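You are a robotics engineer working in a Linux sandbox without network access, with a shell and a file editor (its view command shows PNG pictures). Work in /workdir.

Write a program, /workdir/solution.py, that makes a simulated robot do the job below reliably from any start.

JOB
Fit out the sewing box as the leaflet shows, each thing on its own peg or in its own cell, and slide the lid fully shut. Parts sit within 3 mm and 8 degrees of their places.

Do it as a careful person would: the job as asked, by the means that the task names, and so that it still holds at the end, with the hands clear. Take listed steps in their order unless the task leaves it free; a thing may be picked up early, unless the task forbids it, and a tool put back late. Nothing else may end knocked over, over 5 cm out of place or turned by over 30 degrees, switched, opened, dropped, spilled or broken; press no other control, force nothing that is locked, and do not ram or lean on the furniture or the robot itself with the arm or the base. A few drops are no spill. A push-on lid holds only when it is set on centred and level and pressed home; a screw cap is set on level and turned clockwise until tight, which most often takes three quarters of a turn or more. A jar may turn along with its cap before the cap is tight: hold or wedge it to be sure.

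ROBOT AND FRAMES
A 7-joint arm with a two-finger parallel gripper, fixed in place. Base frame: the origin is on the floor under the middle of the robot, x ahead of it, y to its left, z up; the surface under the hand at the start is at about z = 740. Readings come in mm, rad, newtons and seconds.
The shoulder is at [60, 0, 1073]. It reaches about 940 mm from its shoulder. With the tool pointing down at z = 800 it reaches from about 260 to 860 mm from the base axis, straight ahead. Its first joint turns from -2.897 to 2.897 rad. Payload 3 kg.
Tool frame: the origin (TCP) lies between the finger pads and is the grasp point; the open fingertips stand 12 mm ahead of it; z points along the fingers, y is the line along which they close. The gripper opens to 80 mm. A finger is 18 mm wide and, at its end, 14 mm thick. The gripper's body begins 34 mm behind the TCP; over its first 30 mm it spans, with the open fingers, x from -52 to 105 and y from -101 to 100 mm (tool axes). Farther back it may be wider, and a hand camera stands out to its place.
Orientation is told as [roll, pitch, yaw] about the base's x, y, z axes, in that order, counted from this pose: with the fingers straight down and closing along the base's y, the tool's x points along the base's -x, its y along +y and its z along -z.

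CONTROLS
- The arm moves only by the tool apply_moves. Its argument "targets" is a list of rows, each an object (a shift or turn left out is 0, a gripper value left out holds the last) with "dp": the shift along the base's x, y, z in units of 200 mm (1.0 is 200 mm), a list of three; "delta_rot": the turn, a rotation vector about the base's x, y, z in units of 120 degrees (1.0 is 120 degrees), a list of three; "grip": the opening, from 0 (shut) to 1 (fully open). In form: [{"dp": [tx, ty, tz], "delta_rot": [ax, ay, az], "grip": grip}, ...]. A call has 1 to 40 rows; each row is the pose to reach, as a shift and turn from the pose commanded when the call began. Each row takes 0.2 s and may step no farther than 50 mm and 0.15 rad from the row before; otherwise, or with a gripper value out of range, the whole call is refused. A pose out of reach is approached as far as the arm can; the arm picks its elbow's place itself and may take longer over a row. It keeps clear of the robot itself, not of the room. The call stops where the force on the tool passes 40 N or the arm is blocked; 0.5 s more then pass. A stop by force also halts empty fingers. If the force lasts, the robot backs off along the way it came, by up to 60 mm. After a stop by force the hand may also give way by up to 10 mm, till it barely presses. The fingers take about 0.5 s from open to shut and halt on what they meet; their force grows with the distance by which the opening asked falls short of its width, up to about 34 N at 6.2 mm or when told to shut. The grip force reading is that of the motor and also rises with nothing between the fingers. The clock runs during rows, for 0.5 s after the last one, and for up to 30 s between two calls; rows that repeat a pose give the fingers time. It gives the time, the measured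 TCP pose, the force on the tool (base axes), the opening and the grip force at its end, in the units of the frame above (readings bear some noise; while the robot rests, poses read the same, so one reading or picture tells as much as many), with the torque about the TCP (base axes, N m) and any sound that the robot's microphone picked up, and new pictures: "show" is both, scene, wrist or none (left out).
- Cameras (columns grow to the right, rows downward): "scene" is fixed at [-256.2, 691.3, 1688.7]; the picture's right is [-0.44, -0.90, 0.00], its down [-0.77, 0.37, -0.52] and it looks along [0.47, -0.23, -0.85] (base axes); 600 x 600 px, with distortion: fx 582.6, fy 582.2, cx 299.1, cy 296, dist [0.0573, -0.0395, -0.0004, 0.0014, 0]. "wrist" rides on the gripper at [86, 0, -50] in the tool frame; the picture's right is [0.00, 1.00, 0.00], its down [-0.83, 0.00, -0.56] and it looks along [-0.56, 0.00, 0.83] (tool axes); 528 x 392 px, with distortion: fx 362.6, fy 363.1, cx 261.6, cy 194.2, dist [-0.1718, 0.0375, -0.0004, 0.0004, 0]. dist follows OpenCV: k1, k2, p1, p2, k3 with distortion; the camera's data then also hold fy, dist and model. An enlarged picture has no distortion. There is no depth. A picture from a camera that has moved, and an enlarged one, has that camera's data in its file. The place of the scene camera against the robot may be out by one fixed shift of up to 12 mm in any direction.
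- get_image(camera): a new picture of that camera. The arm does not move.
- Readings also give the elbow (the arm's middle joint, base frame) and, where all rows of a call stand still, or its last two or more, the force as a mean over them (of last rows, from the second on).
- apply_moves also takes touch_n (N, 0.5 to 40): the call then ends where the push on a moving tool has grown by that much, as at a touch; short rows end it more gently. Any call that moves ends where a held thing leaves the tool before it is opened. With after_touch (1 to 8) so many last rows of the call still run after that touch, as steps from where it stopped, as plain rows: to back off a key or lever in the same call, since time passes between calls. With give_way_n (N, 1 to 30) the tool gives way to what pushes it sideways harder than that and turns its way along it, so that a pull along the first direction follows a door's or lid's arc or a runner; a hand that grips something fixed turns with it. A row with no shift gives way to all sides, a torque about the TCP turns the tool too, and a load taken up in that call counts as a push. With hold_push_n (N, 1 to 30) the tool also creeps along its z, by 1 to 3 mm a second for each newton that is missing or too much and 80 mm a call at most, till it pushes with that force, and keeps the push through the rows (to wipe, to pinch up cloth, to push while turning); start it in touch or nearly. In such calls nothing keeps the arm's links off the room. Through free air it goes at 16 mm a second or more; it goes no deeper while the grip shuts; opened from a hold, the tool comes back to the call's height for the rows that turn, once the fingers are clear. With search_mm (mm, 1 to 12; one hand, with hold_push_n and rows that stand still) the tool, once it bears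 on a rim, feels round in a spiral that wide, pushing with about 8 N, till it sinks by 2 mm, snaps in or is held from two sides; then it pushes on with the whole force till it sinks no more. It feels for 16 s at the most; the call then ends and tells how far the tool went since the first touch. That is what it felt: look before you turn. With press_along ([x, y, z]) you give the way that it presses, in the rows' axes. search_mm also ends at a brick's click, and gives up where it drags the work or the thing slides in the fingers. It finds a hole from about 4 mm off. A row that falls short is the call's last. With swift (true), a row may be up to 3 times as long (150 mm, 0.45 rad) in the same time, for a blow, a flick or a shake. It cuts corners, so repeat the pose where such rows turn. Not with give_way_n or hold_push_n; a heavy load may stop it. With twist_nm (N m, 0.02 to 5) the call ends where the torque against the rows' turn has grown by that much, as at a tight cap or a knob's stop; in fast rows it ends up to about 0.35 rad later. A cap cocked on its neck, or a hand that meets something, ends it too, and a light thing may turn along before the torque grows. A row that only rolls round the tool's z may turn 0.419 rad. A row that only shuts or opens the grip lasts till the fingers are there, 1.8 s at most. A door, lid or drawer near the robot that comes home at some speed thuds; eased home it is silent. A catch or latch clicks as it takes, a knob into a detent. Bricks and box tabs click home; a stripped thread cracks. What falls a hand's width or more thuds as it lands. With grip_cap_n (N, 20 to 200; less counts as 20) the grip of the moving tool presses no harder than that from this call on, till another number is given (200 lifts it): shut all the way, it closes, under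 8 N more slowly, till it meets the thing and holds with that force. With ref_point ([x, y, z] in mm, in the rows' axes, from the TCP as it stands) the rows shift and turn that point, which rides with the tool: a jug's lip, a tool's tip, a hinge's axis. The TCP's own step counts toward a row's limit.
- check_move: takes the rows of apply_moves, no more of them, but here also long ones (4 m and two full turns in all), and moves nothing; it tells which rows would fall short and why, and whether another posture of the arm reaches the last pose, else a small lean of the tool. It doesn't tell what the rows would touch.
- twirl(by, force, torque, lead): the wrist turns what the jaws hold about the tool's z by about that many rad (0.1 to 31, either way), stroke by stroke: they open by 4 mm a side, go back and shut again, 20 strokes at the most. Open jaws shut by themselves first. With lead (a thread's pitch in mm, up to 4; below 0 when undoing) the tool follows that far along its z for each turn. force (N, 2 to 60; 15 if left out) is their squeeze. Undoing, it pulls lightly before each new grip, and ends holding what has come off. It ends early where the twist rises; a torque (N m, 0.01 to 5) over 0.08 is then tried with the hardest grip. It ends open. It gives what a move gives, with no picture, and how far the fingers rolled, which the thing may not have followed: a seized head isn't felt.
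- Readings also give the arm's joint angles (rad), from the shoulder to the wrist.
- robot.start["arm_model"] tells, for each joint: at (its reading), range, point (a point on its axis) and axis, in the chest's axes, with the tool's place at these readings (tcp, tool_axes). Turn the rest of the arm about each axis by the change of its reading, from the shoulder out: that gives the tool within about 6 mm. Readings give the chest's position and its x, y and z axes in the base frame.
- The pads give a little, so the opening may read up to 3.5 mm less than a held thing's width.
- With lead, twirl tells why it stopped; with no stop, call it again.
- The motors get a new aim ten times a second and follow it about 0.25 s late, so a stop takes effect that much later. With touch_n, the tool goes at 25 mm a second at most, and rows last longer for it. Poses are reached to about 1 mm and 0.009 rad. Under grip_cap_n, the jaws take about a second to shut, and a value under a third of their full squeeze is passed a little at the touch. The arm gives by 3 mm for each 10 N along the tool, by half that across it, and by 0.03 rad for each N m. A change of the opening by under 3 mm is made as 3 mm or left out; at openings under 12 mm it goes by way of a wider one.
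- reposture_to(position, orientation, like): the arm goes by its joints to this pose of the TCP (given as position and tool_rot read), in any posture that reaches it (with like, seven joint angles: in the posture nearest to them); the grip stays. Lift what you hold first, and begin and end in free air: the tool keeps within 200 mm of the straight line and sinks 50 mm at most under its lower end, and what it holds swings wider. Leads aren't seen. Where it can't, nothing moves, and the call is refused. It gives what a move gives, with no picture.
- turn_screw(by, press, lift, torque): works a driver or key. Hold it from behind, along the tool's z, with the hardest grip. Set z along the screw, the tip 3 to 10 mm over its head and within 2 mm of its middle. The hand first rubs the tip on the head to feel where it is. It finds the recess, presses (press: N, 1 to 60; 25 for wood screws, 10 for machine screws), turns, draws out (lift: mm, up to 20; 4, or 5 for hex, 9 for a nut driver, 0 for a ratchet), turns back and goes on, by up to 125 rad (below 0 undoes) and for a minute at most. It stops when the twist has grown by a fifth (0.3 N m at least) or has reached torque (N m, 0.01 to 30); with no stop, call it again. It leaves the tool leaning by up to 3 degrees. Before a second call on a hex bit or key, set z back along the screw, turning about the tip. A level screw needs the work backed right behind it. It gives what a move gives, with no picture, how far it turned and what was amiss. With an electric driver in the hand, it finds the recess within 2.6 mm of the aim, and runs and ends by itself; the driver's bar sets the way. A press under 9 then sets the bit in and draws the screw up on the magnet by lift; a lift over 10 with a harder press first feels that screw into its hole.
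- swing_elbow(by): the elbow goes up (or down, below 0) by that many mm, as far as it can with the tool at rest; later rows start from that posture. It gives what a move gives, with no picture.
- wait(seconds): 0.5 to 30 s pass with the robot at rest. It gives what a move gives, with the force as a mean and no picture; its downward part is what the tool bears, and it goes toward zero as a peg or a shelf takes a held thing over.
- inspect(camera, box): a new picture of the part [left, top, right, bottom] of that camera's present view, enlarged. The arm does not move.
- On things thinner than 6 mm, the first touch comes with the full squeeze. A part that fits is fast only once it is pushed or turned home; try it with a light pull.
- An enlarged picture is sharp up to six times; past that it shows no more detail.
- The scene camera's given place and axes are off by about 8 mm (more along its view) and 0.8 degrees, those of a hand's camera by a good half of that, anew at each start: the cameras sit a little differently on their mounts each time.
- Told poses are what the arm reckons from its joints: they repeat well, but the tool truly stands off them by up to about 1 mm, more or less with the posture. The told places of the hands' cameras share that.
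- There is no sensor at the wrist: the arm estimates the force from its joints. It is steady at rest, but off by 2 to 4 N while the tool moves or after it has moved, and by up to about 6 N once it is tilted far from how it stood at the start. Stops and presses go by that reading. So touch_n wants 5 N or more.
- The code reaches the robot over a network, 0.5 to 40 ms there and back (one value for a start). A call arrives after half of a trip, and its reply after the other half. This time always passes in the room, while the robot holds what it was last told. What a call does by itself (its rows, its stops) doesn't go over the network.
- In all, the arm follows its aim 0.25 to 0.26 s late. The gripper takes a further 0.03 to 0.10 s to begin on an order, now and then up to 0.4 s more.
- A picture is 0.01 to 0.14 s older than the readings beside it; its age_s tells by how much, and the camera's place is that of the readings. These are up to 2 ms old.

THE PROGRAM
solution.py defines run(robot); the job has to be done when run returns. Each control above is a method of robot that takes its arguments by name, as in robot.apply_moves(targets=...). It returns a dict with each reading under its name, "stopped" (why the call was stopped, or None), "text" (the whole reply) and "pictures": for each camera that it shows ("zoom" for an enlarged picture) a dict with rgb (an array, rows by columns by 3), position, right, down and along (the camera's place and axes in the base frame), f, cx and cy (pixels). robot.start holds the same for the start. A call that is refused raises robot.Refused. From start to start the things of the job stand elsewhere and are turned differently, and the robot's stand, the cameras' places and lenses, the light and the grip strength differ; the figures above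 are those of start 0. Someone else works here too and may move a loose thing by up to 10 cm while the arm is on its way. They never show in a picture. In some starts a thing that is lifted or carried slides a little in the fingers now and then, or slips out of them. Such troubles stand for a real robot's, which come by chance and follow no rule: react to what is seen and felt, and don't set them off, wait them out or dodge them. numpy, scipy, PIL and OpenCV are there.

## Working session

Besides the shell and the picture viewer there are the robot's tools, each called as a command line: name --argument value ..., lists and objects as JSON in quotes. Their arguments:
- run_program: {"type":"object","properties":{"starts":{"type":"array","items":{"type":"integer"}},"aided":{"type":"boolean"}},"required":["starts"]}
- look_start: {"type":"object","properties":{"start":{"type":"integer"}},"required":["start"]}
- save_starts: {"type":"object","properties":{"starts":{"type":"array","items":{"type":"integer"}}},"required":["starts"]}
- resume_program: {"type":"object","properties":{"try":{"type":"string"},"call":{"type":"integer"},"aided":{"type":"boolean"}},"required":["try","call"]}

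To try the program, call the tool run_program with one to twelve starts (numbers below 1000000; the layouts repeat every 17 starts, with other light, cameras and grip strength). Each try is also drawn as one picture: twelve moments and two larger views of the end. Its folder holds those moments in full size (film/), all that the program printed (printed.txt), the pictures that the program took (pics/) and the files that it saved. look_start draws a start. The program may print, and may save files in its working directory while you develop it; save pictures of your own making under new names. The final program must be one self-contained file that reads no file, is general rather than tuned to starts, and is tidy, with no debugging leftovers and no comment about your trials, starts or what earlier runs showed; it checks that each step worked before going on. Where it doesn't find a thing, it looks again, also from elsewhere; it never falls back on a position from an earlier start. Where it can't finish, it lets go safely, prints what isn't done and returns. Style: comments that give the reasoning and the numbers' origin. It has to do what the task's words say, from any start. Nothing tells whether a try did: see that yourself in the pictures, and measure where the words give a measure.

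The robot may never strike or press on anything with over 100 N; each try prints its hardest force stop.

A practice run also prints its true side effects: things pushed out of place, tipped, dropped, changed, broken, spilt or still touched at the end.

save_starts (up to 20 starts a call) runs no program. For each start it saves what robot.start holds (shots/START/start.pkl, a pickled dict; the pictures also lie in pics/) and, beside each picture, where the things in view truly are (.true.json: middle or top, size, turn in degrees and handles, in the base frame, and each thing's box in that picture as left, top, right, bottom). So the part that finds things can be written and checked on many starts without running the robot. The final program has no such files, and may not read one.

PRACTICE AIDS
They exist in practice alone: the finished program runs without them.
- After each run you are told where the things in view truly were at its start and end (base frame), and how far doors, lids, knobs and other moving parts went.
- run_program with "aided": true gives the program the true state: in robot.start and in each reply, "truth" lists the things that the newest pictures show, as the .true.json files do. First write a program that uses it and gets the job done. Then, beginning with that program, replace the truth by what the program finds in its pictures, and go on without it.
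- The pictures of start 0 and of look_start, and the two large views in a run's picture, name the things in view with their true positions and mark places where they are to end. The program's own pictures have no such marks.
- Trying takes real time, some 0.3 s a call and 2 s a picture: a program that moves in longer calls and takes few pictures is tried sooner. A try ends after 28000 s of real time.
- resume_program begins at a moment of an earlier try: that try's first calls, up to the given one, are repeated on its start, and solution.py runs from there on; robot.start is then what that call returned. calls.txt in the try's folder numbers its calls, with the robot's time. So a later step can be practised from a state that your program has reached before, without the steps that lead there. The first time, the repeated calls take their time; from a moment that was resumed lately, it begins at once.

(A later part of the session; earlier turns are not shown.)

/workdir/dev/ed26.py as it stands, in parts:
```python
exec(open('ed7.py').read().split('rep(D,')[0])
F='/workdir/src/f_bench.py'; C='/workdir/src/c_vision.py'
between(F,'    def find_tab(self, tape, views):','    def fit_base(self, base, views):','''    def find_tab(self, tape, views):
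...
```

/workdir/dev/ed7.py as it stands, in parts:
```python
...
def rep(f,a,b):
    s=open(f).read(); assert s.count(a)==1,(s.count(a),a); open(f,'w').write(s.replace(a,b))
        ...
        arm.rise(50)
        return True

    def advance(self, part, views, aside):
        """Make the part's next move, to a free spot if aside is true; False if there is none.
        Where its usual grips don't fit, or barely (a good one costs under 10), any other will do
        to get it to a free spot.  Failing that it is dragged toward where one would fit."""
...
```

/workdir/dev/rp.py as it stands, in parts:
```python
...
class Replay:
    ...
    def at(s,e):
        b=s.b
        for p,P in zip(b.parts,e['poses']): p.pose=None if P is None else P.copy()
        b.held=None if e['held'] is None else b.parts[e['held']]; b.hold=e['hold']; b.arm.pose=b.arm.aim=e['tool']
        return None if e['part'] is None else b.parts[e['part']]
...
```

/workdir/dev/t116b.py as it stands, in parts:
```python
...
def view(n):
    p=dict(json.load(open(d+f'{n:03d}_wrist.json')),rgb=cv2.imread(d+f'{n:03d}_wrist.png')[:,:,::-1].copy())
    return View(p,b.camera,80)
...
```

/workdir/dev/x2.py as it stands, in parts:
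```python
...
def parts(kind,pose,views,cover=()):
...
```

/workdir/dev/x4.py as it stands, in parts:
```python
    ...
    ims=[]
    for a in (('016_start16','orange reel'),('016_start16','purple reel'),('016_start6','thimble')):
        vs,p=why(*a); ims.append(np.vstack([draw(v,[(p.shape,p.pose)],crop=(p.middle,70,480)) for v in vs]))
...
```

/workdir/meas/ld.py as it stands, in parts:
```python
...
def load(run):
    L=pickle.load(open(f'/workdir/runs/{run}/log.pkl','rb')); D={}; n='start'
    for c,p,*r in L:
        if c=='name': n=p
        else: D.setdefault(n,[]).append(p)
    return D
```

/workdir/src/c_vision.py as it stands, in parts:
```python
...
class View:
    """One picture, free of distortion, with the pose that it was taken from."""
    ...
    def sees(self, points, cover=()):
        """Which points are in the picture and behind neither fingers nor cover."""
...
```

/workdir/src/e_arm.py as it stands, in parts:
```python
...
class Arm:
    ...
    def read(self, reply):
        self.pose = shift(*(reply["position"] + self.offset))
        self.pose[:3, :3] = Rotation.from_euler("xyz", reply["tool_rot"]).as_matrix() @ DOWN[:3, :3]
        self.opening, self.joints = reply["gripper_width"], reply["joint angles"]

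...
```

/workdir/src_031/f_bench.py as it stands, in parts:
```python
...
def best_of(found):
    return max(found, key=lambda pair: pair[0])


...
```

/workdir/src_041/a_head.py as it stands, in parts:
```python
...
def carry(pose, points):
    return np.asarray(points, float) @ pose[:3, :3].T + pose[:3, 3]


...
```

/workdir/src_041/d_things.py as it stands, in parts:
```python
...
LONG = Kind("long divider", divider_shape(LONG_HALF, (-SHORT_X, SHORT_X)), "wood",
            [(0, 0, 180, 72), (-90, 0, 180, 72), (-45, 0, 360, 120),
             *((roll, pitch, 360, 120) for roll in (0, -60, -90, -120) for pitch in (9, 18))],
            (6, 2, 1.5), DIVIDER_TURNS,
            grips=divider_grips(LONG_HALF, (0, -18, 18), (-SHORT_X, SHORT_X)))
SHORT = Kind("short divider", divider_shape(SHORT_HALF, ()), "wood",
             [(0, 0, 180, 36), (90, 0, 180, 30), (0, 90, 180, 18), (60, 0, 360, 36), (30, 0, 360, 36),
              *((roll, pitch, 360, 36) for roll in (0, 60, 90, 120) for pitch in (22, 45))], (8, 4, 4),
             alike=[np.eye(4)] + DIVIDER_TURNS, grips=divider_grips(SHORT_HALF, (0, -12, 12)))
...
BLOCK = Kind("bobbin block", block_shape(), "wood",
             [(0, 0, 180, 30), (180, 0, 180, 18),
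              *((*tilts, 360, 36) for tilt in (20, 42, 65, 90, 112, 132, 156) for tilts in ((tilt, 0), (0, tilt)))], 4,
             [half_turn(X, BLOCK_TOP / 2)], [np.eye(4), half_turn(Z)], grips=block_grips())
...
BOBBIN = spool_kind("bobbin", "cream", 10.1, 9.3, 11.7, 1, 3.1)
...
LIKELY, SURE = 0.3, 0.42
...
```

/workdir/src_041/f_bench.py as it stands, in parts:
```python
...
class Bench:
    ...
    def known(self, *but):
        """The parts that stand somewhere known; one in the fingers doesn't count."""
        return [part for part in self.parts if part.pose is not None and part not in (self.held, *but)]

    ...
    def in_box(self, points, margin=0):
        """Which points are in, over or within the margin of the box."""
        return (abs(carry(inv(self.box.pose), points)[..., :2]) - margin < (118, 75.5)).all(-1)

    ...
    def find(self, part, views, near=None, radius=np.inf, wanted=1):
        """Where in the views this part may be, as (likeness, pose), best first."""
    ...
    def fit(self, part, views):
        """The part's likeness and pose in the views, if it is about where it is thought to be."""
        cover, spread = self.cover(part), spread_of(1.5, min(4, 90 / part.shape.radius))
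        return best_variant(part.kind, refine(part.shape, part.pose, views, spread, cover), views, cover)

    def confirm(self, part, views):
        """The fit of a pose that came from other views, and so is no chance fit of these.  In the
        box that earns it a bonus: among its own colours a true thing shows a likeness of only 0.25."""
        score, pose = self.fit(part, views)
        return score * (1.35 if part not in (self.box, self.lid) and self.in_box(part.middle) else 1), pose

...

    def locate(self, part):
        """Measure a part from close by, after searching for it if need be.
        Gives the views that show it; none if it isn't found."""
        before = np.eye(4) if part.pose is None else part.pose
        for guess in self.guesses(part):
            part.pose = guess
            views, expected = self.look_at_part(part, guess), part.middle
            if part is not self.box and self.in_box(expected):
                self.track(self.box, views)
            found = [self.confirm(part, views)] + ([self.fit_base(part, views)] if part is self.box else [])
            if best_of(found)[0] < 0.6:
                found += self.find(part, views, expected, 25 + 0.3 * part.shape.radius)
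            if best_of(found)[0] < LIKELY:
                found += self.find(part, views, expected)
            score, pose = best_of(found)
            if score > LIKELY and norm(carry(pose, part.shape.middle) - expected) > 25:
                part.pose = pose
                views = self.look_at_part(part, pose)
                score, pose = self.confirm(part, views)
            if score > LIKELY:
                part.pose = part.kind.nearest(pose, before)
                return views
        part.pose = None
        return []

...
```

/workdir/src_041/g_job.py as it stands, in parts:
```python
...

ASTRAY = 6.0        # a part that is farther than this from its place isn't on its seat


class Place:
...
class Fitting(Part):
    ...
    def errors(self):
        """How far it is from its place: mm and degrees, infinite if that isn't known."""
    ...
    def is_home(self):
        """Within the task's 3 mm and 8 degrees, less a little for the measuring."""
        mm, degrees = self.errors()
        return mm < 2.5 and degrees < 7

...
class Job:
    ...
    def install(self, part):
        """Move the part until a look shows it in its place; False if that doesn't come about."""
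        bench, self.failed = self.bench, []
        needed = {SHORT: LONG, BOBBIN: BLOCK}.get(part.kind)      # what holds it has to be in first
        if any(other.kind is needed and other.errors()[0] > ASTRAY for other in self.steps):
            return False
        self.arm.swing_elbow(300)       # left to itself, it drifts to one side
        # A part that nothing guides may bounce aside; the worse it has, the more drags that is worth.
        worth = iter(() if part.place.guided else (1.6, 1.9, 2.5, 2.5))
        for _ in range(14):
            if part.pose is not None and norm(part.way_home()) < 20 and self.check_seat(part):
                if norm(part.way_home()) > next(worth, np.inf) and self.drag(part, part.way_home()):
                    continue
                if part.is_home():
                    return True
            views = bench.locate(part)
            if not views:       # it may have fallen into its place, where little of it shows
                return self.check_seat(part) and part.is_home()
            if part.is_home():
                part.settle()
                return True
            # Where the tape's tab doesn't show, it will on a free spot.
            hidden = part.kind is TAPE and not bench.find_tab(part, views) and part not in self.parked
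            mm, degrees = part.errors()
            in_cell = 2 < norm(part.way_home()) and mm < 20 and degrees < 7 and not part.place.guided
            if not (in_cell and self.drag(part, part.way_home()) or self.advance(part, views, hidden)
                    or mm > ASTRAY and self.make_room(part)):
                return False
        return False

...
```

View /workdir/v/a.png

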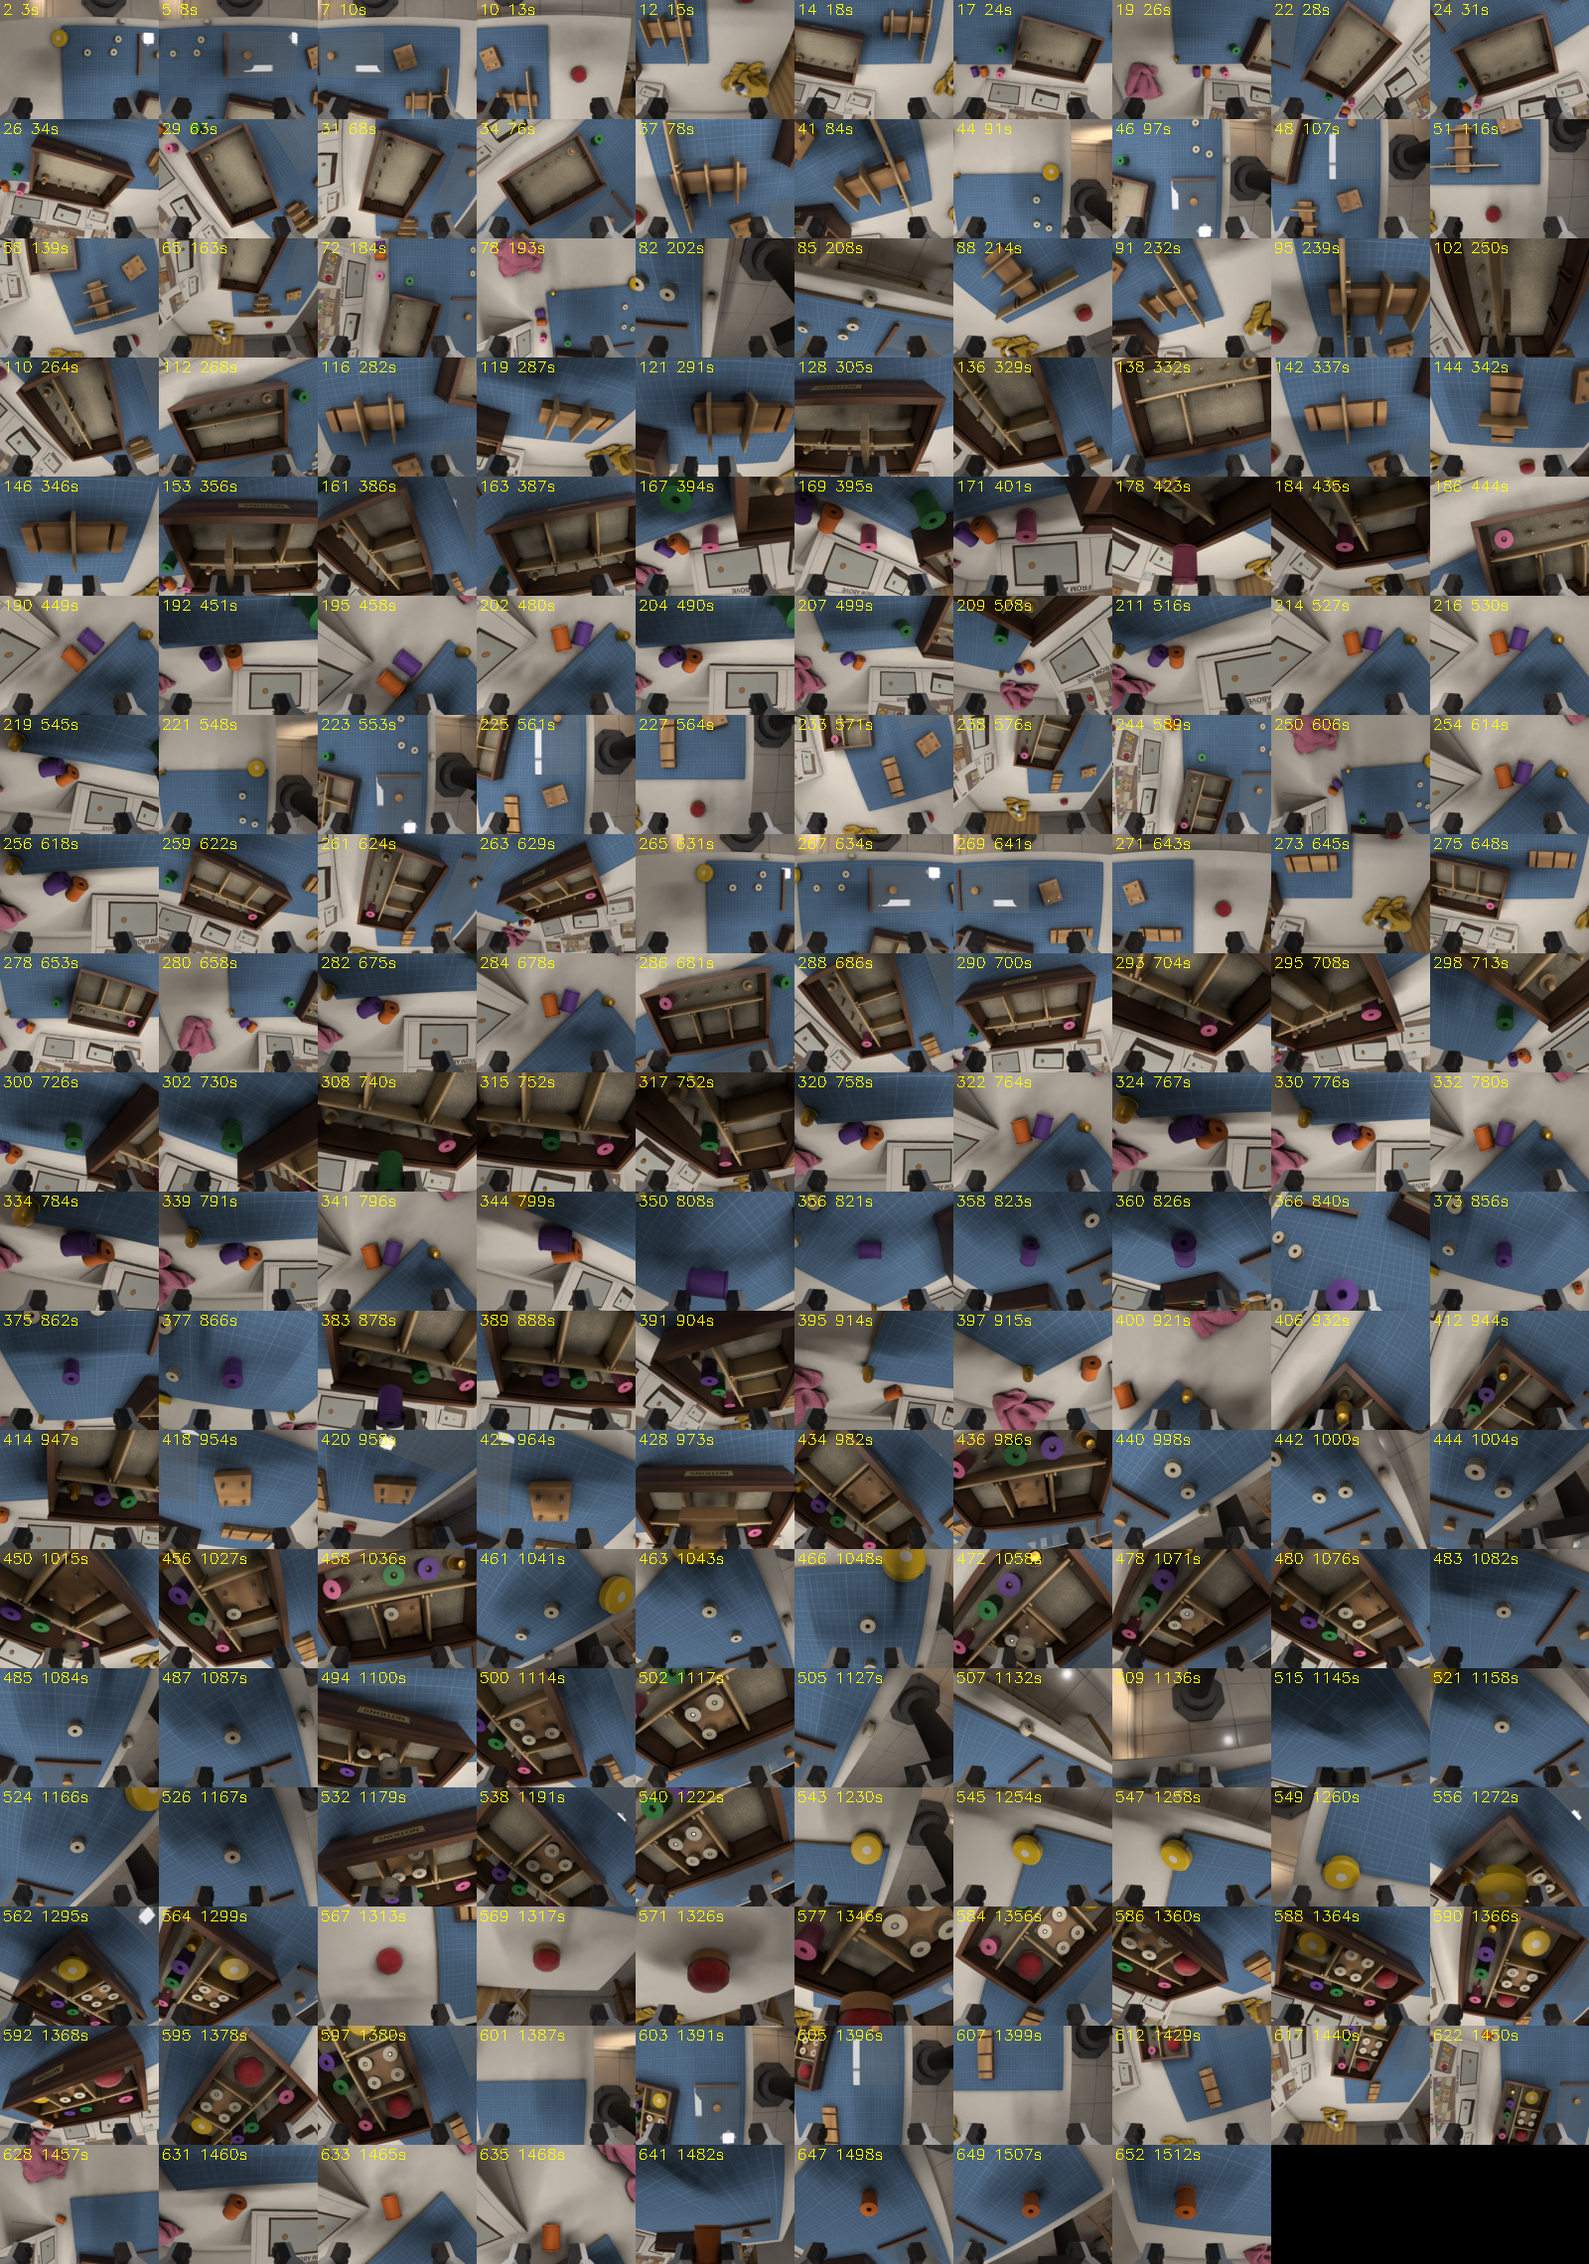

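```bash
cd /workdir/dev && cat > ed27.py <<'E'
exec(open('ed7.py').read().split('rep(D,')[0])
F='/workdir/src/f_bench.py'
rep(F,'''    def locate(self, part):
''','''    def review(self, part, views):
        """The part isn't where it was.  A hand that missed it may have nudged its small neighbours too,
        and their old poses could hide it: find those anew that the views should show but don't."""
        middle, pose, part.pose = part.middle, part.pose, None
        for other in self.known():
            if other.shape.radius < 40 and norm(other.middle - middle) < 80 and not self.in_box(other.middle):
                core, cover = carry(other.pose, other.kind.core), self.cover(other)
                if any(view.sees(core, cover).mean() > 0.5 for view in views) and self.fit(other, views)[0] < LIKELY:
                    score, found = best_of(self.find(other, views, other.middle, 60))
                    other.pose = found if score > SURE else other.pose
        part.pose = pose

    def locate(self, part):
''')
rep(F,'''            if best_of(found)[0] < 0.6:
                found += self.find(part, views, expected, 25''','''            if best_of(found)[0] < LIKELY:
                self.review(part, views)
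            if best_of(found)[0] < 0.6:
                found += self.find(part, views, expected, 25''')
rep(G,'''ASTRAY = 6.0        # a part that is farther than this from its place isn't on its seat
''','''ASTRAY = 6.0        # a part that is farther than this from its place isn't on its seat
HELD_BY = {SHORT: LONG, BOBBIN: BLOCK}
''')
rep(G,'''        needed = {SHORT: LONG, BOBBIN: BLOCK}.get(part.kind)      # what holds it has to be in first
        if any(other.kind is needed and other.errors()[0] > ASTRAY for other in self.steps):
            return False
''','''        # What holds other parts has to be in before them, and is not taken out from under them.
        if any(other.kind is HELD_BY.get(part.kind) and other.errors()[0] > ASTRAY for other in self.steps):
            return False
        loaded = any(HELD_BY.get(other.kind) is part.kind and other.is_home() for other in self.steps)
''')
rep(G,'''                    return True
            views = bench.locate(part)
''','''                    return True
            if loaded:
                return part.is_home()
            views = bench.locate(part)
''')
E
cat > t118.py <<'E'
from rp import *
R=Replay('042_start118'); b=R.b; job=R.job
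e=[e for e in R.ev if e['name']=='locate' and e['part'] is not None and b.parts[e['part']].kind.name=='orange reel' and e['pic']>30][0]; orange=R.at(e); purple=job.steps[6]
d='/workdir/runs/041_start118/pics/'
def view(n):
    p=dict(json.load(open(d+f'{n:03d}_wrist.json')),rgb=cv2.imread(d+f'{n:03d}_wrist.png')[:,:,::-1].copy())
    return View(p,b.camera,80)
print(orange.middle,purple.middle)
V=[view(202),view(204)]
print('confirm',b.confirm(orange,V)[0],[(round(s,2),carry(P,orange.shape.middle)) for s,P in b.find(orange,V,orange.middle)])
if hasattr(b,'review'):
    t=time.time(); b.review(orange,V); print('review',round(time.time()-t,1),purple.middle,[(round(s,2),carry(P,orange.shape.middle)) for s,P in b.find(orange,V,orange.middle)])
E
grep -n "def best_of" -A4 ../src/*.py; python3 ed27.py && OMP_NUM_THREADS=1 timeout 200 python3 t118.py; awk 'length>120' ../src/*.py
```

```text
../src/d_things.py:223:def best_of(found):
../src/d_things.py-224-    return max(found, key=lambda pair: pair[0])
../src/d_things.py-225-
../src/d_things.py-226-
../src/d_things.py-227-def likeness(kind, pose, views, cover=(), held=False):
[761.29 477.04 751.52] [787.17 451.77 750.87]
confirm 0.0 [(np.float64(0.09), array([791.99, 465.44, 798.34]))]
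review 0.7 [797.37 430.03 751.99] [(np.float64(0.65), array([791.28, 461.54, 751.28]))]
```

```bash
cd /workdir && grep -n "def review" -A32 src/f_bench.py && grep -n "def best_of" -A6 src/*.py && grep -n "review\|HELD_BY\|loaded" src/*.py
```

```text
177:    def review(self, part, views):
178-        """The part isn't where it was.  A hand that missed it may have nudged its small neighbours too,
179-        and their old poses could hide it: find those anew that the views should show but don't."""
180-        middle, pose, part.pose = part.middle, part.pose, None
181-        for other in self.known():
182-            if other.shape.radius < 40 and norm(other.middle - middle) < 80 and not self.in_box(other.middle):
183-                core, cover = carry(other.pose, other.kind.core), self.cover(other)
184-                if any(view.sees(core, cover).mean() > 0.5 for view in views) and self.fit(other, views)[0] < LIKELY:
185-                    score, found = best_of(self.find(other, views, other.middle, 60))
186-                    other.pose = found if score > SURE else other.pose
187-        part.pose = pose
188-
189-    def locate(self, part):
190-        """Measure a part from close by, after searching for it if need be.
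191-        Gives the views that show it; none if it isn't found."""
192-        before = np.eye(4) if part.pose is None else part.pose
193-        for guess in self.guesses(part):
194-            part.pose = guess
195-            views, expected = self.look_at_part(part, guess), part.middle
196-            if part is not self.box and self.in_box(expected):
197-                self.track(self.box, views)
198-            found = [self.confirm(part, views)] + ([self.fit_base(part, views)] if part is self.box else [])
199-            if best_of(found)[0] < LIKELY:
200-                self.review(part, views)
201-            if best_of(found)[0] < 0.6:
202-                found += self.find(part, views, expected, 25 + 0.3 * part.shape.radius)
203-            if best_of(found)[0] < LIKELY:
204-                found += self.find(part, views, expected)
205-            score, pose = best_of(found)
206-            if score > LIKELY and norm(carry(pose, part.shape.middle) - expected) > 25:
207-                part.pose = pose
208-                views = self.look_at_part(part, pose)
209-                score, pose = self.confirm(part, views)
src/d_things.py:223:def best_of(found):
src/d_things.py-224-    return max(found, key=lambda pair: pair[0])
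src/d_things.py-225-
src/d_things.py-226-
src/d_things.py-227-def likeness(kind, pose, views, cover=(), held=False):
src/d_things.py-228-    """From 0 to 1, how well the views bear out such a thing at this pose: its edges are there, its colour
src/d_things.py-229-    fills it, and that colour ends at its contour.  Of a held thing the coloured part may be out of the picture."""
src/f_bench.py:177:    def review(self, part, views):
src/f_bench.py:200:                self.review(part, views)
src/g_job.py:4:HELD_BY = {SHORT: LONG, BOBBIN: BLOCK}
src/g_job.py:429:        if any(other.kind is HELD_BY.get(part.kind) and other.errors()[0] > ASTRAY for other in self.steps):
src/g_job.py:431:        loaded = any(HELD_BY.get(other.kind) is part.kind and other.is_home() for other in self.steps)
src/g_job.py:441:            if loaded:
```

```bash
cd /workdir && cat src/f_bench.py
```

```text
# ------------------------------------------------------------------- bench

class Stuck(Exception):
    """The job can't go on; the text tells why."""


def aimed(point, yaw, pitch, far):
    """The tool pose that puts a point in the middle of the wrist picture, so far away."""
    return shift(*point) @ turn(Z, yaw) @ turn(Y, pitch) @ DOWN @ shift(*-carry(MOUNT, far * Z))


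class Bench:
    """What is known of the table and the things on it, and the ways to look and move there."""

    def __init__(self, robot, box, lid, others):
        self.robot, self.arm, self.camera, self.scene = robot, Arm(robot), Camera(), Camera()
        self.box, self.lid, self.parts = box, lid, [box, lid, *others]
        self.board = None
        self.ground, self.leaflet, self.clutter = [], [], []
        self.held, self.hold = None, None       # the part in the fingers and its pose in the tool frame

    def known(self, *but):
        """The parts that stand somewhere known; one in the fingers doesn't count."""
        return [part for part in self.parts if part.pose is not None and part not in (self.held, *but)]

    def things(self, *but):
        return self.known(*but) + self.leaflet + self.clutter

    def obstacles(self, *but):
        return self.ground + self.things(*but)

    def cover(self, *but):
        """All that may hide something; the lid is milky enough to count."""
        return self.known(*but) + self.leaflet + [self.held] * (self.held not in (None, *but))

    def in_box(self, points, margin=0):
        """Which points are in, over or within the margin of the box."""
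        return (abs(carry(inv(self.box.pose), points)[..., :2]) - margin < (118, 75.5)).all(-1)

    def on_table(self, points):
        """Which points lie where a part may be: on the table, within 16 cm of the board."""
        x, y, _ = carry(inv(self.board), points).T
        return (abs(x) < BOARD_HALF[0] + 160) & (y > -BOARD_HALF[1] - 50) & (y < BOARD_HALF[1] + 160)

    # ---- moving

    def has_room(self, tools, mm, fine=False):
        """At which tool poses the open hand and its load have so much room."""
        obstacles = self.obstacles()
        room = clearance(obstacles, tools, OPEN, fine, mm)
        if self.held:
            load = np.array([carry(tool @ self.hold, self.held.shape.skin) for tool in tools])
            room = np.minimum(room, distance(obstacles, load, mm).min(1))
        return room >= mm

    def travel(self, goal, opening=None):
        """Up, across and down to a pose, as low as leaves 12 mm of room; tells whether it got there.
        If the arm's posture is in the way, it is tried once more from a fresh one."""
        arm = self.arm
        for _ in range(2):
            arm.unwind()
            least_span = min(480, span(arm.aim[:3, 3]), span(goal[:3, 3]))
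            for high in max(arm.aim[2, 3], goal[2, 3]) + np.arange(0, 400, 20):
                start, end = raised(arm.aim, high), raised(goal, high)
                tools = np.array(route(start, end, 15, least_span))
                if self.has_room(tools, 12).all() and self.has_room(tools, 12, fine=True).all():
                    break
            stride, poses = 30 if self.held else 45, []
            for a, b in itertools.pairwise([arm.aim, start, end, goal]):
                if not np.allclose(a, b):
                    # The arm lags behind: a repeated row keeps it from cutting the corner.
                    poses += route(a, b, stride, least_span) + [b]
            arrived = arm.follow(poses, opening)
            if not arm.stalled:
                break
        return arrived

    # ---- looking

    def snap(self):
        view = View(self.robot.get_image(camera="wrist")["pictures"]["wrist"], self.camera, self.arm.opening)
        if self.held:
            self.held.pose = view.tool @ self.hold
        return view

    def view_from(self, goal):
        self.travel(goal, None if self.held else OPEN)
        return self.snap()

    def overview(self, point, yaw, pitch, far):
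        """A view from high above, with less pitch where the arm couldn't reach so far."""
        goals = np.array([aimed(point, yaw, less, far) for less in np.arange(pitch, -30, -3)])
        return self.view_from(goals[np.maximum(strain(goals), 6).argmin()])

    def survey(self, swing=0):
        """Two rows of four views that overlap and cover the board and 15 cm round it."""
        yaw = heading(self.board[:3, 1]) + swing
        spots = [(x, -80, 30, 340) for x in (345, 115, -115, -345)]
        spots += [(x, 170, 25, 370) for x in (-345, -115, 115, 345)]
        return [self.overview(carry(self.board, (x, y, 5)), yaw, pitch, far) for x, y, pitch, far in spots]

    def look_at(self, points, far, cover, count=2):
        """Views of these points from different sides, chosen to hide little of them."""
        centre, views = points.mean(0), []
        goals = np.array([aimed(centre, yaw, pitch, far * factor) for yaw, pitch, factor
                          in grid(np.arange(0, 360, 20), (-20, -5, 10, 25), (1, 1.4))])
        eyes = (goals @ MOUNT)[:, :3, 3]
        costs = strain(goals) + 6 * (norm(eyes - centre, axis=1) / far - 1)
        costs[~self.has_room(goals, 20)] = np.inf
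        for thing in cover:
            if norm(thing.middle - centre) < thing.shape.radius + 100:
                back = inv(thing.pose)
                costs += [15 * thing.shape.hides(carry(back, points), carry(back, eye)).mean() for eye in eyes]
        # Long edges tell nothing along their length, so the views have to differ across a thing.
        extent = np.cov(points.T, bias=True) + 80 * np.eye(3)
        sights = unit((eyes - centre) @ np.linalg.cholesky(inv(extent)))
        while len(views) < count and np.isfinite(costs.min()):
            best = (costs + abs(spin(goals) - spin(self.arm.aim)) / 60).argmin()
            views.append(self.view_from(goals[best]))
            costs += 12 * ramp(sights @ sights[best], np.cos(0.8), np.cos(0.25))
            costs[best] = np.inf
        return views

    def look_at_part(self, part, pose):
        points = carry(pose, part.kind.core[:16])
        return self.look_at(points, 145 + 0.9 * part.shape.radius, self.cover(part))

    def find(self, part, views, near=None, radius=np.inf, wanted=1):
        """Where in the views this part may be, as (likeness, pose), best first."""
        others, cover, top = self.things(part), self.cover(part), self.board[2, 3] + BOARD_HEIGHT

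        def allowed(points, inside=False):
            close = True if near is None else norm((points - near)[:, :2], axis=1) < radius
            right_side = True if part in (self.box, self.lid) else self.in_box(points) == inside
            return close & right_side & self.on_table(points) & (distance(others, points, 1) > 0)

        found = search(part.kind, views, [top - 3], allowed, cover, wanted)
        if near is not None and part is self.lid:
            found += search(part.kind, views, [top + SILL + 4], allowed, cover)
        elif near is not None and part is not self.box:
            if self.in_box(near, 40):
                # In the box it may lie on the floor, on the block or on top of a peg; a big thing on the rim too.
                levels = top + np.linspace(FLOOR, RIM if part.shape.radius > 40 else PEG_TOP, 3)
                found += search(part.kind, views, levels, lambda points: allowed(points, True), cover)
            if not any(score > SURE for score, _ in found):     # it may lie on the lid, the holder or another part
                found += search(part.kind, views, [top + 4, top + 18], allowed, cover)
        return distinct(part.kind, found)

    def fit(self, part, views):
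        """The part's likeness and pose in the views, if it is about where it is thought to be."""
        cover, spread = self.cover(part), spread_of(1.5, min(4, 90 / part.shape.radius))
        return best_variant(part.kind, refine(part.shape, part.pose, views, spread, cover), views, cover)

    def confirm(self, part, views):
        """The fit of a pose that came from other views, and so is no chance fit of these.  In the
        box that earns it a bonus: among its own colours a true thing shows a likeness of only 0.25."""
        score, pose = self.fit(part, views)
        return score * (1.35 if part not in (self.box, self.lid) and self.in_box(part.middle) else 1), pose

    def guesses(self, part):
        """Places where the part may be, from ever wider searches."""
        if part.pose is not None:
            last = np.r_[part.middle[:2], self.board[2, 3]]
            yield part.pose
            if part is not self.box and self.in_box(last, 10):
                # What falls over the box stays near, but its walls hide much.
                around = last + grid([-25, 25], [-25, 25], [FLOOR + 20])
                views = self.look_at(around, 170 + part.shape.radius, self.cover(part), 3)
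                yield from [pose for _, pose in self.find(part, views, last, 55)[:3]]
            yield from [pose for _, pose in self.find(part, self.look_at(last[None], 300, []), last)[:2]]
        for swing in (90, 0):
            yield from [pose for _, pose in self.find(part, self.survey(swing))[:3]]
            if part is not self.box:
                views = self.look_at(self.box.middle[None], 230 + swing / 2, [], 3)
                yield from [pose for _, pose in self.find(part, views, self.box.middle, 140)[:2]]

    def review(self, part, views):
        """The part isn't where it was.  A hand that missed it may have nudged its small neighbours too,
        and their old poses could hide it: find those anew that the views should show but don't."""
        middle, pose, part.pose = part.middle, part.pose, None
        for other in self.known():
            if other.shape.radius < 40 and norm(other.middle - middle) < 80 and not self.in_box(other.middle):
                core, cover = carry(other.pose, other.kind.core), self.cover(other)
                if any(view.sees(core, cover).mean() > 0.5 for view in views) and self.fit(other, views)[0] < LIKELY:
                    score, found = best_of(self.find(other, views, other.middle, 60))
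                    other.pose = found if score > SURE else other.pose
        part.pose = pose

    def locate(self, part):
        """Measure a part from close by, after searching for it if need be.
        Gives the views that show it; none if it isn't found."""
        before = np.eye(4) if part.pose is None else part.pose
        for guess in self.guesses(part):
            part.pose = guess
            views, expected = self.look_at_part(part, guess), part.middle
            if part is not self.box and self.in_box(expected):
                self.track(self.box, views)
            found = [self.confirm(part, views)] + ([self.fit_base(part, views)] if part is self.box else [])
            if best_of(found)[0] < LIKELY:
                self.review(part, views)
            if best_of(found)[0] < 0.6:
                found += self.find(part, views, expected, 25 + 0.3 * part.shape.radius)
            if best_of(found)[0] < LIKELY:
                found += self.find(part, views, expected)
            score, pose = best_of(found)
            if score > LIKELY and norm(carry(pose, part.shape.middle) - expected) > 25:
                part.pose = pose
                views = self.look_at_part(part, pose)
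                score, pose = self.confirm(part, views)
            if score > LIKELY:
                part.pose = part.kind.nearest(pose, before)
                return views
        part.pose = None
        return []

    def find_tab(self, tape, views):
        """Turn the tape measure's pose so that x points to its metal tab; False if that doesn't show.  In
        views that face it, the tab lacks over 0.35 of the warmth that the case has 18 degrees to each side."""
        tab, spins = grid([25.7, 27], [-2.2, 0, 2.2], [6.5, 9, 11.5]), stances((0, 0, 360, 180))
        votes, seen = np.zeros((2, len(spins)))

        def tally(views):
            for view in views:
                image, warm, counts = warmth(view.colours), np.full(len(spins), np.nan), np.zeros(len(spins))
                for i, pose in enumerate(tape.pose @ spins):
                    eye = carry(inv(pose), view.eye)
                    if (askew := abs(heading(eye - tab[0]))) < 65:
                        points = carry(pose, tab[tape.shape.hides(tab, 2 * tab[0] - eye, 1)])
                        values = sample(image, view.project(points[view.sees(points, self.cover())]))
                        if len(values) > 1:
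                            warm[i], counts[i] = np.maximum(values, 0).mean(), len(values) * (askew < 50)
                beside = np.fmin(np.roll(warm, 9), np.roll(warm, -9))
                votes[:] += counts * np.nan_to_num((beside - warm) / (beside + 0.1) - 0.35)
                seen[:] += counts
            return views

        def face(i):
            flank = carry(tape.pose @ spins[i], [(18.2, -17.5, 4), (25.2, 0, 4), (18.2, 17.5, 4)])
            return tally(self.look_at(flank, 160, self.cover(), 1))

        views = list(tally(views))
        for i in (0, 60, 120, 30, 90, 150, *range(15, 180, 30)):
            if votes.max() < 1 and seen[i] < 4:
                views += face(i)
        views += face(votes.argmax())
        tape.pose = tape.pose @ spins[votes.argmax()]
        align_tab(tape, views)
        return votes.max() >= 1

    def fit_base(self, base, views):
        """Likeness and pose of the box, the block or the holder, which are light and get shoved a little.
        Rightly placed, the box has a likeness of about 0.65, but slid along its walls still up to 0.5."""
        cover, fits = self.cover(base), []
        shoves = sorted(grid(*[range(-21, 22, 7)] * 2), key=norm) if base is self.box else [(0, 0)]
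        for mm, shove, handicap in ((1.2, (0, 0), 1), *((3, shove, 0.9) for shove in shoves)):
            spread = spread_of((mm, mm, 0.4), (0.02, 0.02, mm / 3))
            pose = refine(base.shape, base.pose @ shift(*shove), views, spread, cover)
            fits.append((handicap * likeness(base.kind, pose, views, cover), pose))
            if len(fits) > 1 and best_of(fits)[0] > 0.55:
                break
        return best_of(fits)

    def track(self, part, views):
        """Follow a base; tells whether the views show it near where it was.  The block is half hidden."""
        score, pose = self.fit_base(part, views)
        seen = score > (SURE if part is self.box else 0.2)
        if seen:
            self.move(part, pose)
        return seen

    def move(self, base, pose):
        """Note a new pose of a base; what is in the box has gone along."""
        change = pose @ inv(base.pose)
        for part in self.known(base) if base is self.box else []:
            if self.in_box(part.middle):
                part.pose = change @ part.pose
        base.pose = pose

    def relocate(self, base):
        """Measure a base anew, wherever it is now."""
        before = base.pose
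        found = self.locate(base)
        after, base.pose = base.pose, before
        if not found:
            raise Stuck(f"the {base.kind.name} is no longer in sight")
        self.move(base, after)

    def follow_bases(self, bases, views):
        for base in bases:
            if not self.track(base, views):
                self.relocate(base)

    def watch_box(self):
        """An enlarged view of the box from the fixed camera."""
        whole = View(self.robot.start["pictures"]["scene"], self.scene)
        middle, half = whole.project(self.box.middle) - MARGIN, 190 * whole.scale(self.box.middle)
        corners = np.clip(np.r_[middle - half, middle + half], 0, whole.rgb.shape[0] - 2 * MARGIN)
        reply = self.robot.inspect(camera="scene", box=[int(c) for c in corners])
        return View(reply["pictures"]["zoom"], self.scene)

    def box_marks(self, watch):
        """Points, 4 mm apart, at which a watch shows the box's wood or what is in it."""
        points = carry(self.box.pose, grid(np.arange(-135, 136, 4), np.arange(-92, 93, 4), [DIVIDER_HEIGHT]))
        warm = np.maximum.reduce([watch.mask(colour) for colour in ("brown", "wood", "red", "yellow")])
        return points[sample(cv2.dilate(warm, np.ones((5, 5))), watch.project(points)) > 128]

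    def clear_watch(self):
        """A watch that shows a fair share of the box's 2400 marks; the elbow may have to get out of the way."""
        for mm in (-70, -70, 300):
            if len(self.box_marks(watch := self.watch_box())) > 600:
                return watch
            self.arm.swing_elbow(mm)
        return self.watch_box()

    def box_shift(self, before, after):
        """The way that the box has gone between two watches, by matching its marks.
        The fixed camera is off by a centimetre or two, but that doesn't change."""
        points = self.box_marks(before)
        tones = sample(before.tones, before.project(points))

        def unlike(way):
            moved = sample(after.tones, after.project(points + way))
            return np.minimum(norm(moved - tones, axis=1), 3).sum()

        rough = min(grid(*[np.arange(-100, 101, 4)] * 2, [0]), key=unlike)
        way = min(rough + grid(*[np.arange(-3, 4)] * 2, [0]), key=unlike)
        return way * (unlike(way) < 0.8 * unlike(np.zeros(3)))

    # ---- taking stock

    def rough_board(self):
        """The board as the fixed camera shows it, good to about 3 cm."""
        picture = self.robot.start["pictures"]["scene"]
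        for yaw in (0, 40, -80):
            if yaw:     # the arm may have hidden it
                self.arm.go(shift(*SHOULDER) @ turn(Z, yaw) @ shift(*-SHOULDER) @ self.arm.aim)
                picture = self.robot.get_image(camera="scene")["pictures"]["scene"]
            self.scene.balance([picture])
            board = find_board([View(picture, self.scene)], TABLE + BOARD_HEIGHT)
            if board is not None:
                return board
        raise Stuck("the blue board is not in sight")

    def find_box(self, views):
        """Find the box, and on it calibrate the wrist camera."""
        top = self.board[2, 3] + BOARD_HEIGHT
        rough = [guess for view in views for guess in propose(BOX, BOX.usual, view, top, self.on_table, ())]
        for _, pose, _ in sorted(rough, key=lambda guess: -guess[0])[:3]:
            middle = carry(pose, BOX.shape.middle)
            around = [self.overview(middle, bearing(middle) + yaw, pitch, 290)
                      for yaw, pitch in ((-75, 5), (-40, 35), (0, -10), (45, 30), (90, 0), (130, 25))]
            # Views with the box off their middle keep its heading apart from the camera's roll.
            around += [view for view in views if view.sees(carry(pose, BOX.shape.edges[:, :3])).mean() > 0.4]
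            fits = []
            for start in (pose, pose @ half_turn(Z)):       # only the low sill tells its ends apart
                self.camera.error = np.eye(4)
                fitted = calibrate(self.camera, BOX.shape, calibrate(self.camera, BOX.shape, start, around), around)
                fits.append((likeness(BOX, fitted, around), (fitted, self.camera.error)))
            score, (pose, self.camera.error) = best_of(fits)
            # A good camera gives 0.67 here, and half of that with the ends mistaken.
            if score > 0.37:
                self.camera.clarity = min(1.0, score / 0.67) ** 1.3
                return pose
        raise Stuck("the sewing box is not in sight")

    def take_stock(self):
        """Find everything before anything is moved, so that the hand can keep clear of it."""
        self.board = self.rough_board()
        views = self.survey()
        self.camera.balance([{"rgb": view.rgb} for view in views])
        self.box.pose = self.find_box(views)
        self.board = find_board(views, self.box.pose[2, 3])
        if self.board is None:
            raise Stuck("the blue board is not in sight")
        table = Shape(1).solid((-900, 900), (-600, 600), (-200, 0))
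        self.ground = [Thing(board_shape(), self.board), Thing(table, self.board)]
        self.leaflet, self.clutter = find_leaflet(views[4:], self.board), find_clutter(views, self.board)
        # Big things first: they hide the small ones.
        kinds = sorted({part.kind for part in self.parts[1:]},
                       key=lambda kind: (kind is not RACK, -kind.shape.radius, kind.name))
        sure = [self.box]
        for kind in kinds:
            parts = [part for part in self.parts if part.kind is kind]
            for part, (score, pose) in zip(parts, self.find(parts[0], views, wanted=len(parts))):
                part.pose = pose
                sure += [part] * bool(score > SURE)
        for part in self.parts:
            if part not in sure:
                self.locate(part)
```

```bash
cd /workdir/dev && cat > ed28.py <<'EOF'
exec(open('ed7.py').read().split('rep(D,')[0])
F='/workdir/src/f_bench.py'
rep(F,'''                    score, found = best_of(self.find(other, views, other.middle, 60))
                    other.pose = found if score > SURE else other.pose
''','''                    other.pose = best_of([(SURE, other.pose)] + self.find(other, views, other.middle, 60))[1]
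''')
EOF
python3 ed28.py; cd ..; sed -n 177,188p src/f_bench.py; sed -n 380,520p src/g_job.py
```

```text
    def review(self, part, views):
        """The part isn't where it was.  A hand that missed it may have nudged its small neighbours too,
        and their old poses could hide it: find those anew that the views should show but don't."""
        middle, pose, part.pose = part.middle, part.pose, None
        for other in self.known():
            if other.shape.radius < 40 and norm(other.middle - middle) < 80 and not self.in_box(other.middle):
                core, cover = carry(other.pose, other.kind.core), self.cover(other)
                if any(view.sees(core, cover).mean() > 0.5 for view in views) and self.fit(other, views)[0] < LIKELY:
                    other.pose = best_of([(SURE, other.pose)] + self.find(other, views, other.middle, 60))[1]
        part.pose = pose

    def locate(self, part):
            grip, way = find_grip(part, obstacles, self.failed, 15)
            ways = [unit(way) * min(norm(way), mm) for mm in (18, 10)]
            if grip.cost + 6 < doubt and norm(way) > 2 and any(self.drag(part, step) for step in ways):
                return True
        if np.isfinite(plan.cost):
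            self.transfer(part, views, plan, place)
        return np.isfinite(plan.cost)

    def make_room(self, part):
        """Move a loose neighbour away from a part that the hand can't get at; False if there is none to move."""
        def gap(other):
            return distance([part], carry(other.pose, other.shape.skin), 100).min()

        loose = [other for other in self.bench.known(part) if other in self.steps and not other.is_home()]
        for other in sorted(loose, key=gap):
            if gap(other) < 60 and (views := self.bench.locate(other)) and self.advance(other, views, True):
                self.bench.locate(other)
                return True
        return False

    def is_seated(self, part, views):
        """Whether the views show the part down on its seat; if so, its pose is measured.  It is half
        hidden there, so a fit that keeps it on the seat counts unless a free one is clearly better."""
        bench, cover, before = self.bench, self.bench.cover(part), part.pose
        mm, starts = (0.6, [(0, 0)]) if part.place.guided else (2.5, [(0, 0), (5, 0), (-5, 0), (0, 5), (0, -5)])
        spread = spread_of((mm, mm, 0.4), (0.3, 0.3, mm))
        poses = [refine(part.shape, part.home @ shift(*start), views, spread, cover) for start in starts]
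        score, part.pose = best_of((likeness(part.kind, pose, views, cover), pose) for pose in poses)
        # An empty seat gives a likeness under 0.1.
        if score > 0.17:
            rivals = [bench.fit(part, views)] + (bench.find(part, views, part.middle, 25) if score < 0.6 else [])
            if score > 0.8 * best_of(rivals)[0]:
                return True
            part.pose = best_of(rivals)[1]
            if part.is_home():
                part.settle()
                return True
        part.pose = before
        return False

    def check_seat(self, part):
        views = self.bench.look_at_part(part, part.home)
        self.bench.follow_bases(part.place.bases, views)
        return self.is_seated(part, views)

    def install(self, part):
        """Move the part until a look shows it in its place; False if that doesn't come about."""
        bench, self.failed = self.bench, []
        # What holds other parts has to be in before them, and is not taken out from under them.
        if any(other.kind is HELD_BY.get(part.kind) and other.errors()[0] > ASTRAY for other in self.steps):
            return False
        loaded = any(HELD_BY.get(other.kind) is part.kind and other.is_home() for other in self.steps)
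        self.arm.swing_elbow(300)       # left to itself, it drifts to one side
        # A part that nothing guides may bounce aside; the worse it has, the more drags that is worth.
        worth = iter(() if part.place.guided else (1.6, 1.9, 2.5, 2.5))
        for _ in range(14):
            if part.pose is not None and norm(part.way_home()) < 20 and self.check_seat(part):
                if norm(part.way_home()) > next(worth, np.inf) and self.drag(part, part.way_home()):
                    continue
                if part.is_home():
                    return True
            if loaded:
                return part.is_home()
            views = bench.locate(part)
            if not views:       # it may have fallen into its place, where little of it shows
                return self.check_seat(part) and part.is_home()
            if part.is_home():
                part.settle()
                return True
            # Where the tape's tab doesn't show, it will on a free spot.
            hidden = part.kind is TAPE and not bench.find_tab(part, views) and part not in self.parked
            mm, degrees = part.errors()
            in_cell = 2 < norm(part.way_home()) and mm < 20 and degrees < 7 and not part.place.guided
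            if not (in_cell and self.drag(part, part.way_home()) or self.advance(part, views, hidden)
                    or mm > ASTRAY and self.make_room(part)):
                return False
        return False

    def recheck(self):
        """Before the lid goes on: see that no part was put out of place by a later one."""
        bench = self.bench
        views = bench.look_at(carry(self.box.pose, [(0, 0, FLOOR)]), 220, bench.cover(), 3)
        bench.follow_bases([self.box], views)
        for part in self.steps:
            if not (part.is_home() and self.is_seated(part, views) and part.is_home()):
                self.install(part)

    # ---- the lid

    def lid_pose(self, depth, lift=0.5):
        """The lid with its nose so far into the grooves, and so high over the sill."""
        return self.box.pose @ shift(MOUTH_X + LID_HALF - depth, 0, SILL + lift)

    def lid_depth(self):
        """How far the lid is in its grooves; 0 if it is elsewhere."""
        start = self.lid_pose(0)
        x, y, z = carry(inv(start) @ self.lid.pose, (KNOB_X, 0, 0))
        return KNOB_X - x if np.hypot(y, z) < 4 and norm(rotvec(start, self.lid.pose)) < 0.1 else 0

    def lid_lies_flat(self):
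        return self.lid.middle[2] < self.box.pose[2, 3] + 18

    def measure_lid(self):
        """Views of the lid; none if it isn't found.  Where it is up on the box, that is measured too, and
        once more from elsewhere if the lid seems to miss the grooves: little of the box shows under it."""
        bench = self.bench
        if (views := bench.locate(self.lid)) and not self.lid_lies_flat():
            pose = self.lid.pose
            seen = bench.track(self.box, views)
            self.lid.pose = pose
            if not (seen and self.lid_depth()):
                bench.relocate(self.box)
                self.lid.pose = pose
        return views

    def lid_at(self, depth):
        return Options(LID.grips, [self.lid_pose(depth)], 0, self.bench.obstacles(self.lid), PLAY)

    def tare_lid(self):
        """The lid's nose is out of the picture, 16 cm from the knob, where the fit's least
        bias would be millimetres.  So learn that bias while the held lid still lies flat."""
        bench, pose = self.bench, self.arm.pose @ self.bench.hold
        flat = shift(*pose[:2, 3], self.box.pose[2, 3]) @ turn(Z, heading(pose[:3, 0]))
        if abs(pose[2, 3] - flat[2, 3]) < 2.5 and norm(rotvec(pose, flat)) < 0.03:
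            pose = flat
        view = bench.snap()
        self.measure_hold(view)
        self.bias = inv(pose) @ self.lid.pose
        bench.hold = inv(view.tool) @ pose

    def draw_lid_out(self):
        """If the held lid's nose is in the grooves, pull it out lengthwise: lifting would lift the box."""
        arm, pose = self.arm, self.arm.pose @ self.bench.hold
        x, y, z = carry(inv(self.lid_pose(0)) @ pose, (-LID_HALF, 0, 0))
        if x < 8 - LID_HALF and abs(y) < 12 and -25 < z < 7 and angle(pose[:3, 0], self.box.pose[:3, 0]) < 25:
            arm.follow(route(arm.aim, shift(*(12 - LID_HALF - x) * pose[:3, 0]) @ arm.aim, 4), touch_n=20)

    def enter_lid(self, watch):
        """Lead the held lid half way into its grooves; False if it doesn't go in.  If its nose misses,
        the light box is shoved along without a force that could be felt, so the fixed camera watches."""
        arm, bench, lift = self.arm, self.bench, next(self.lid_lifts)
```

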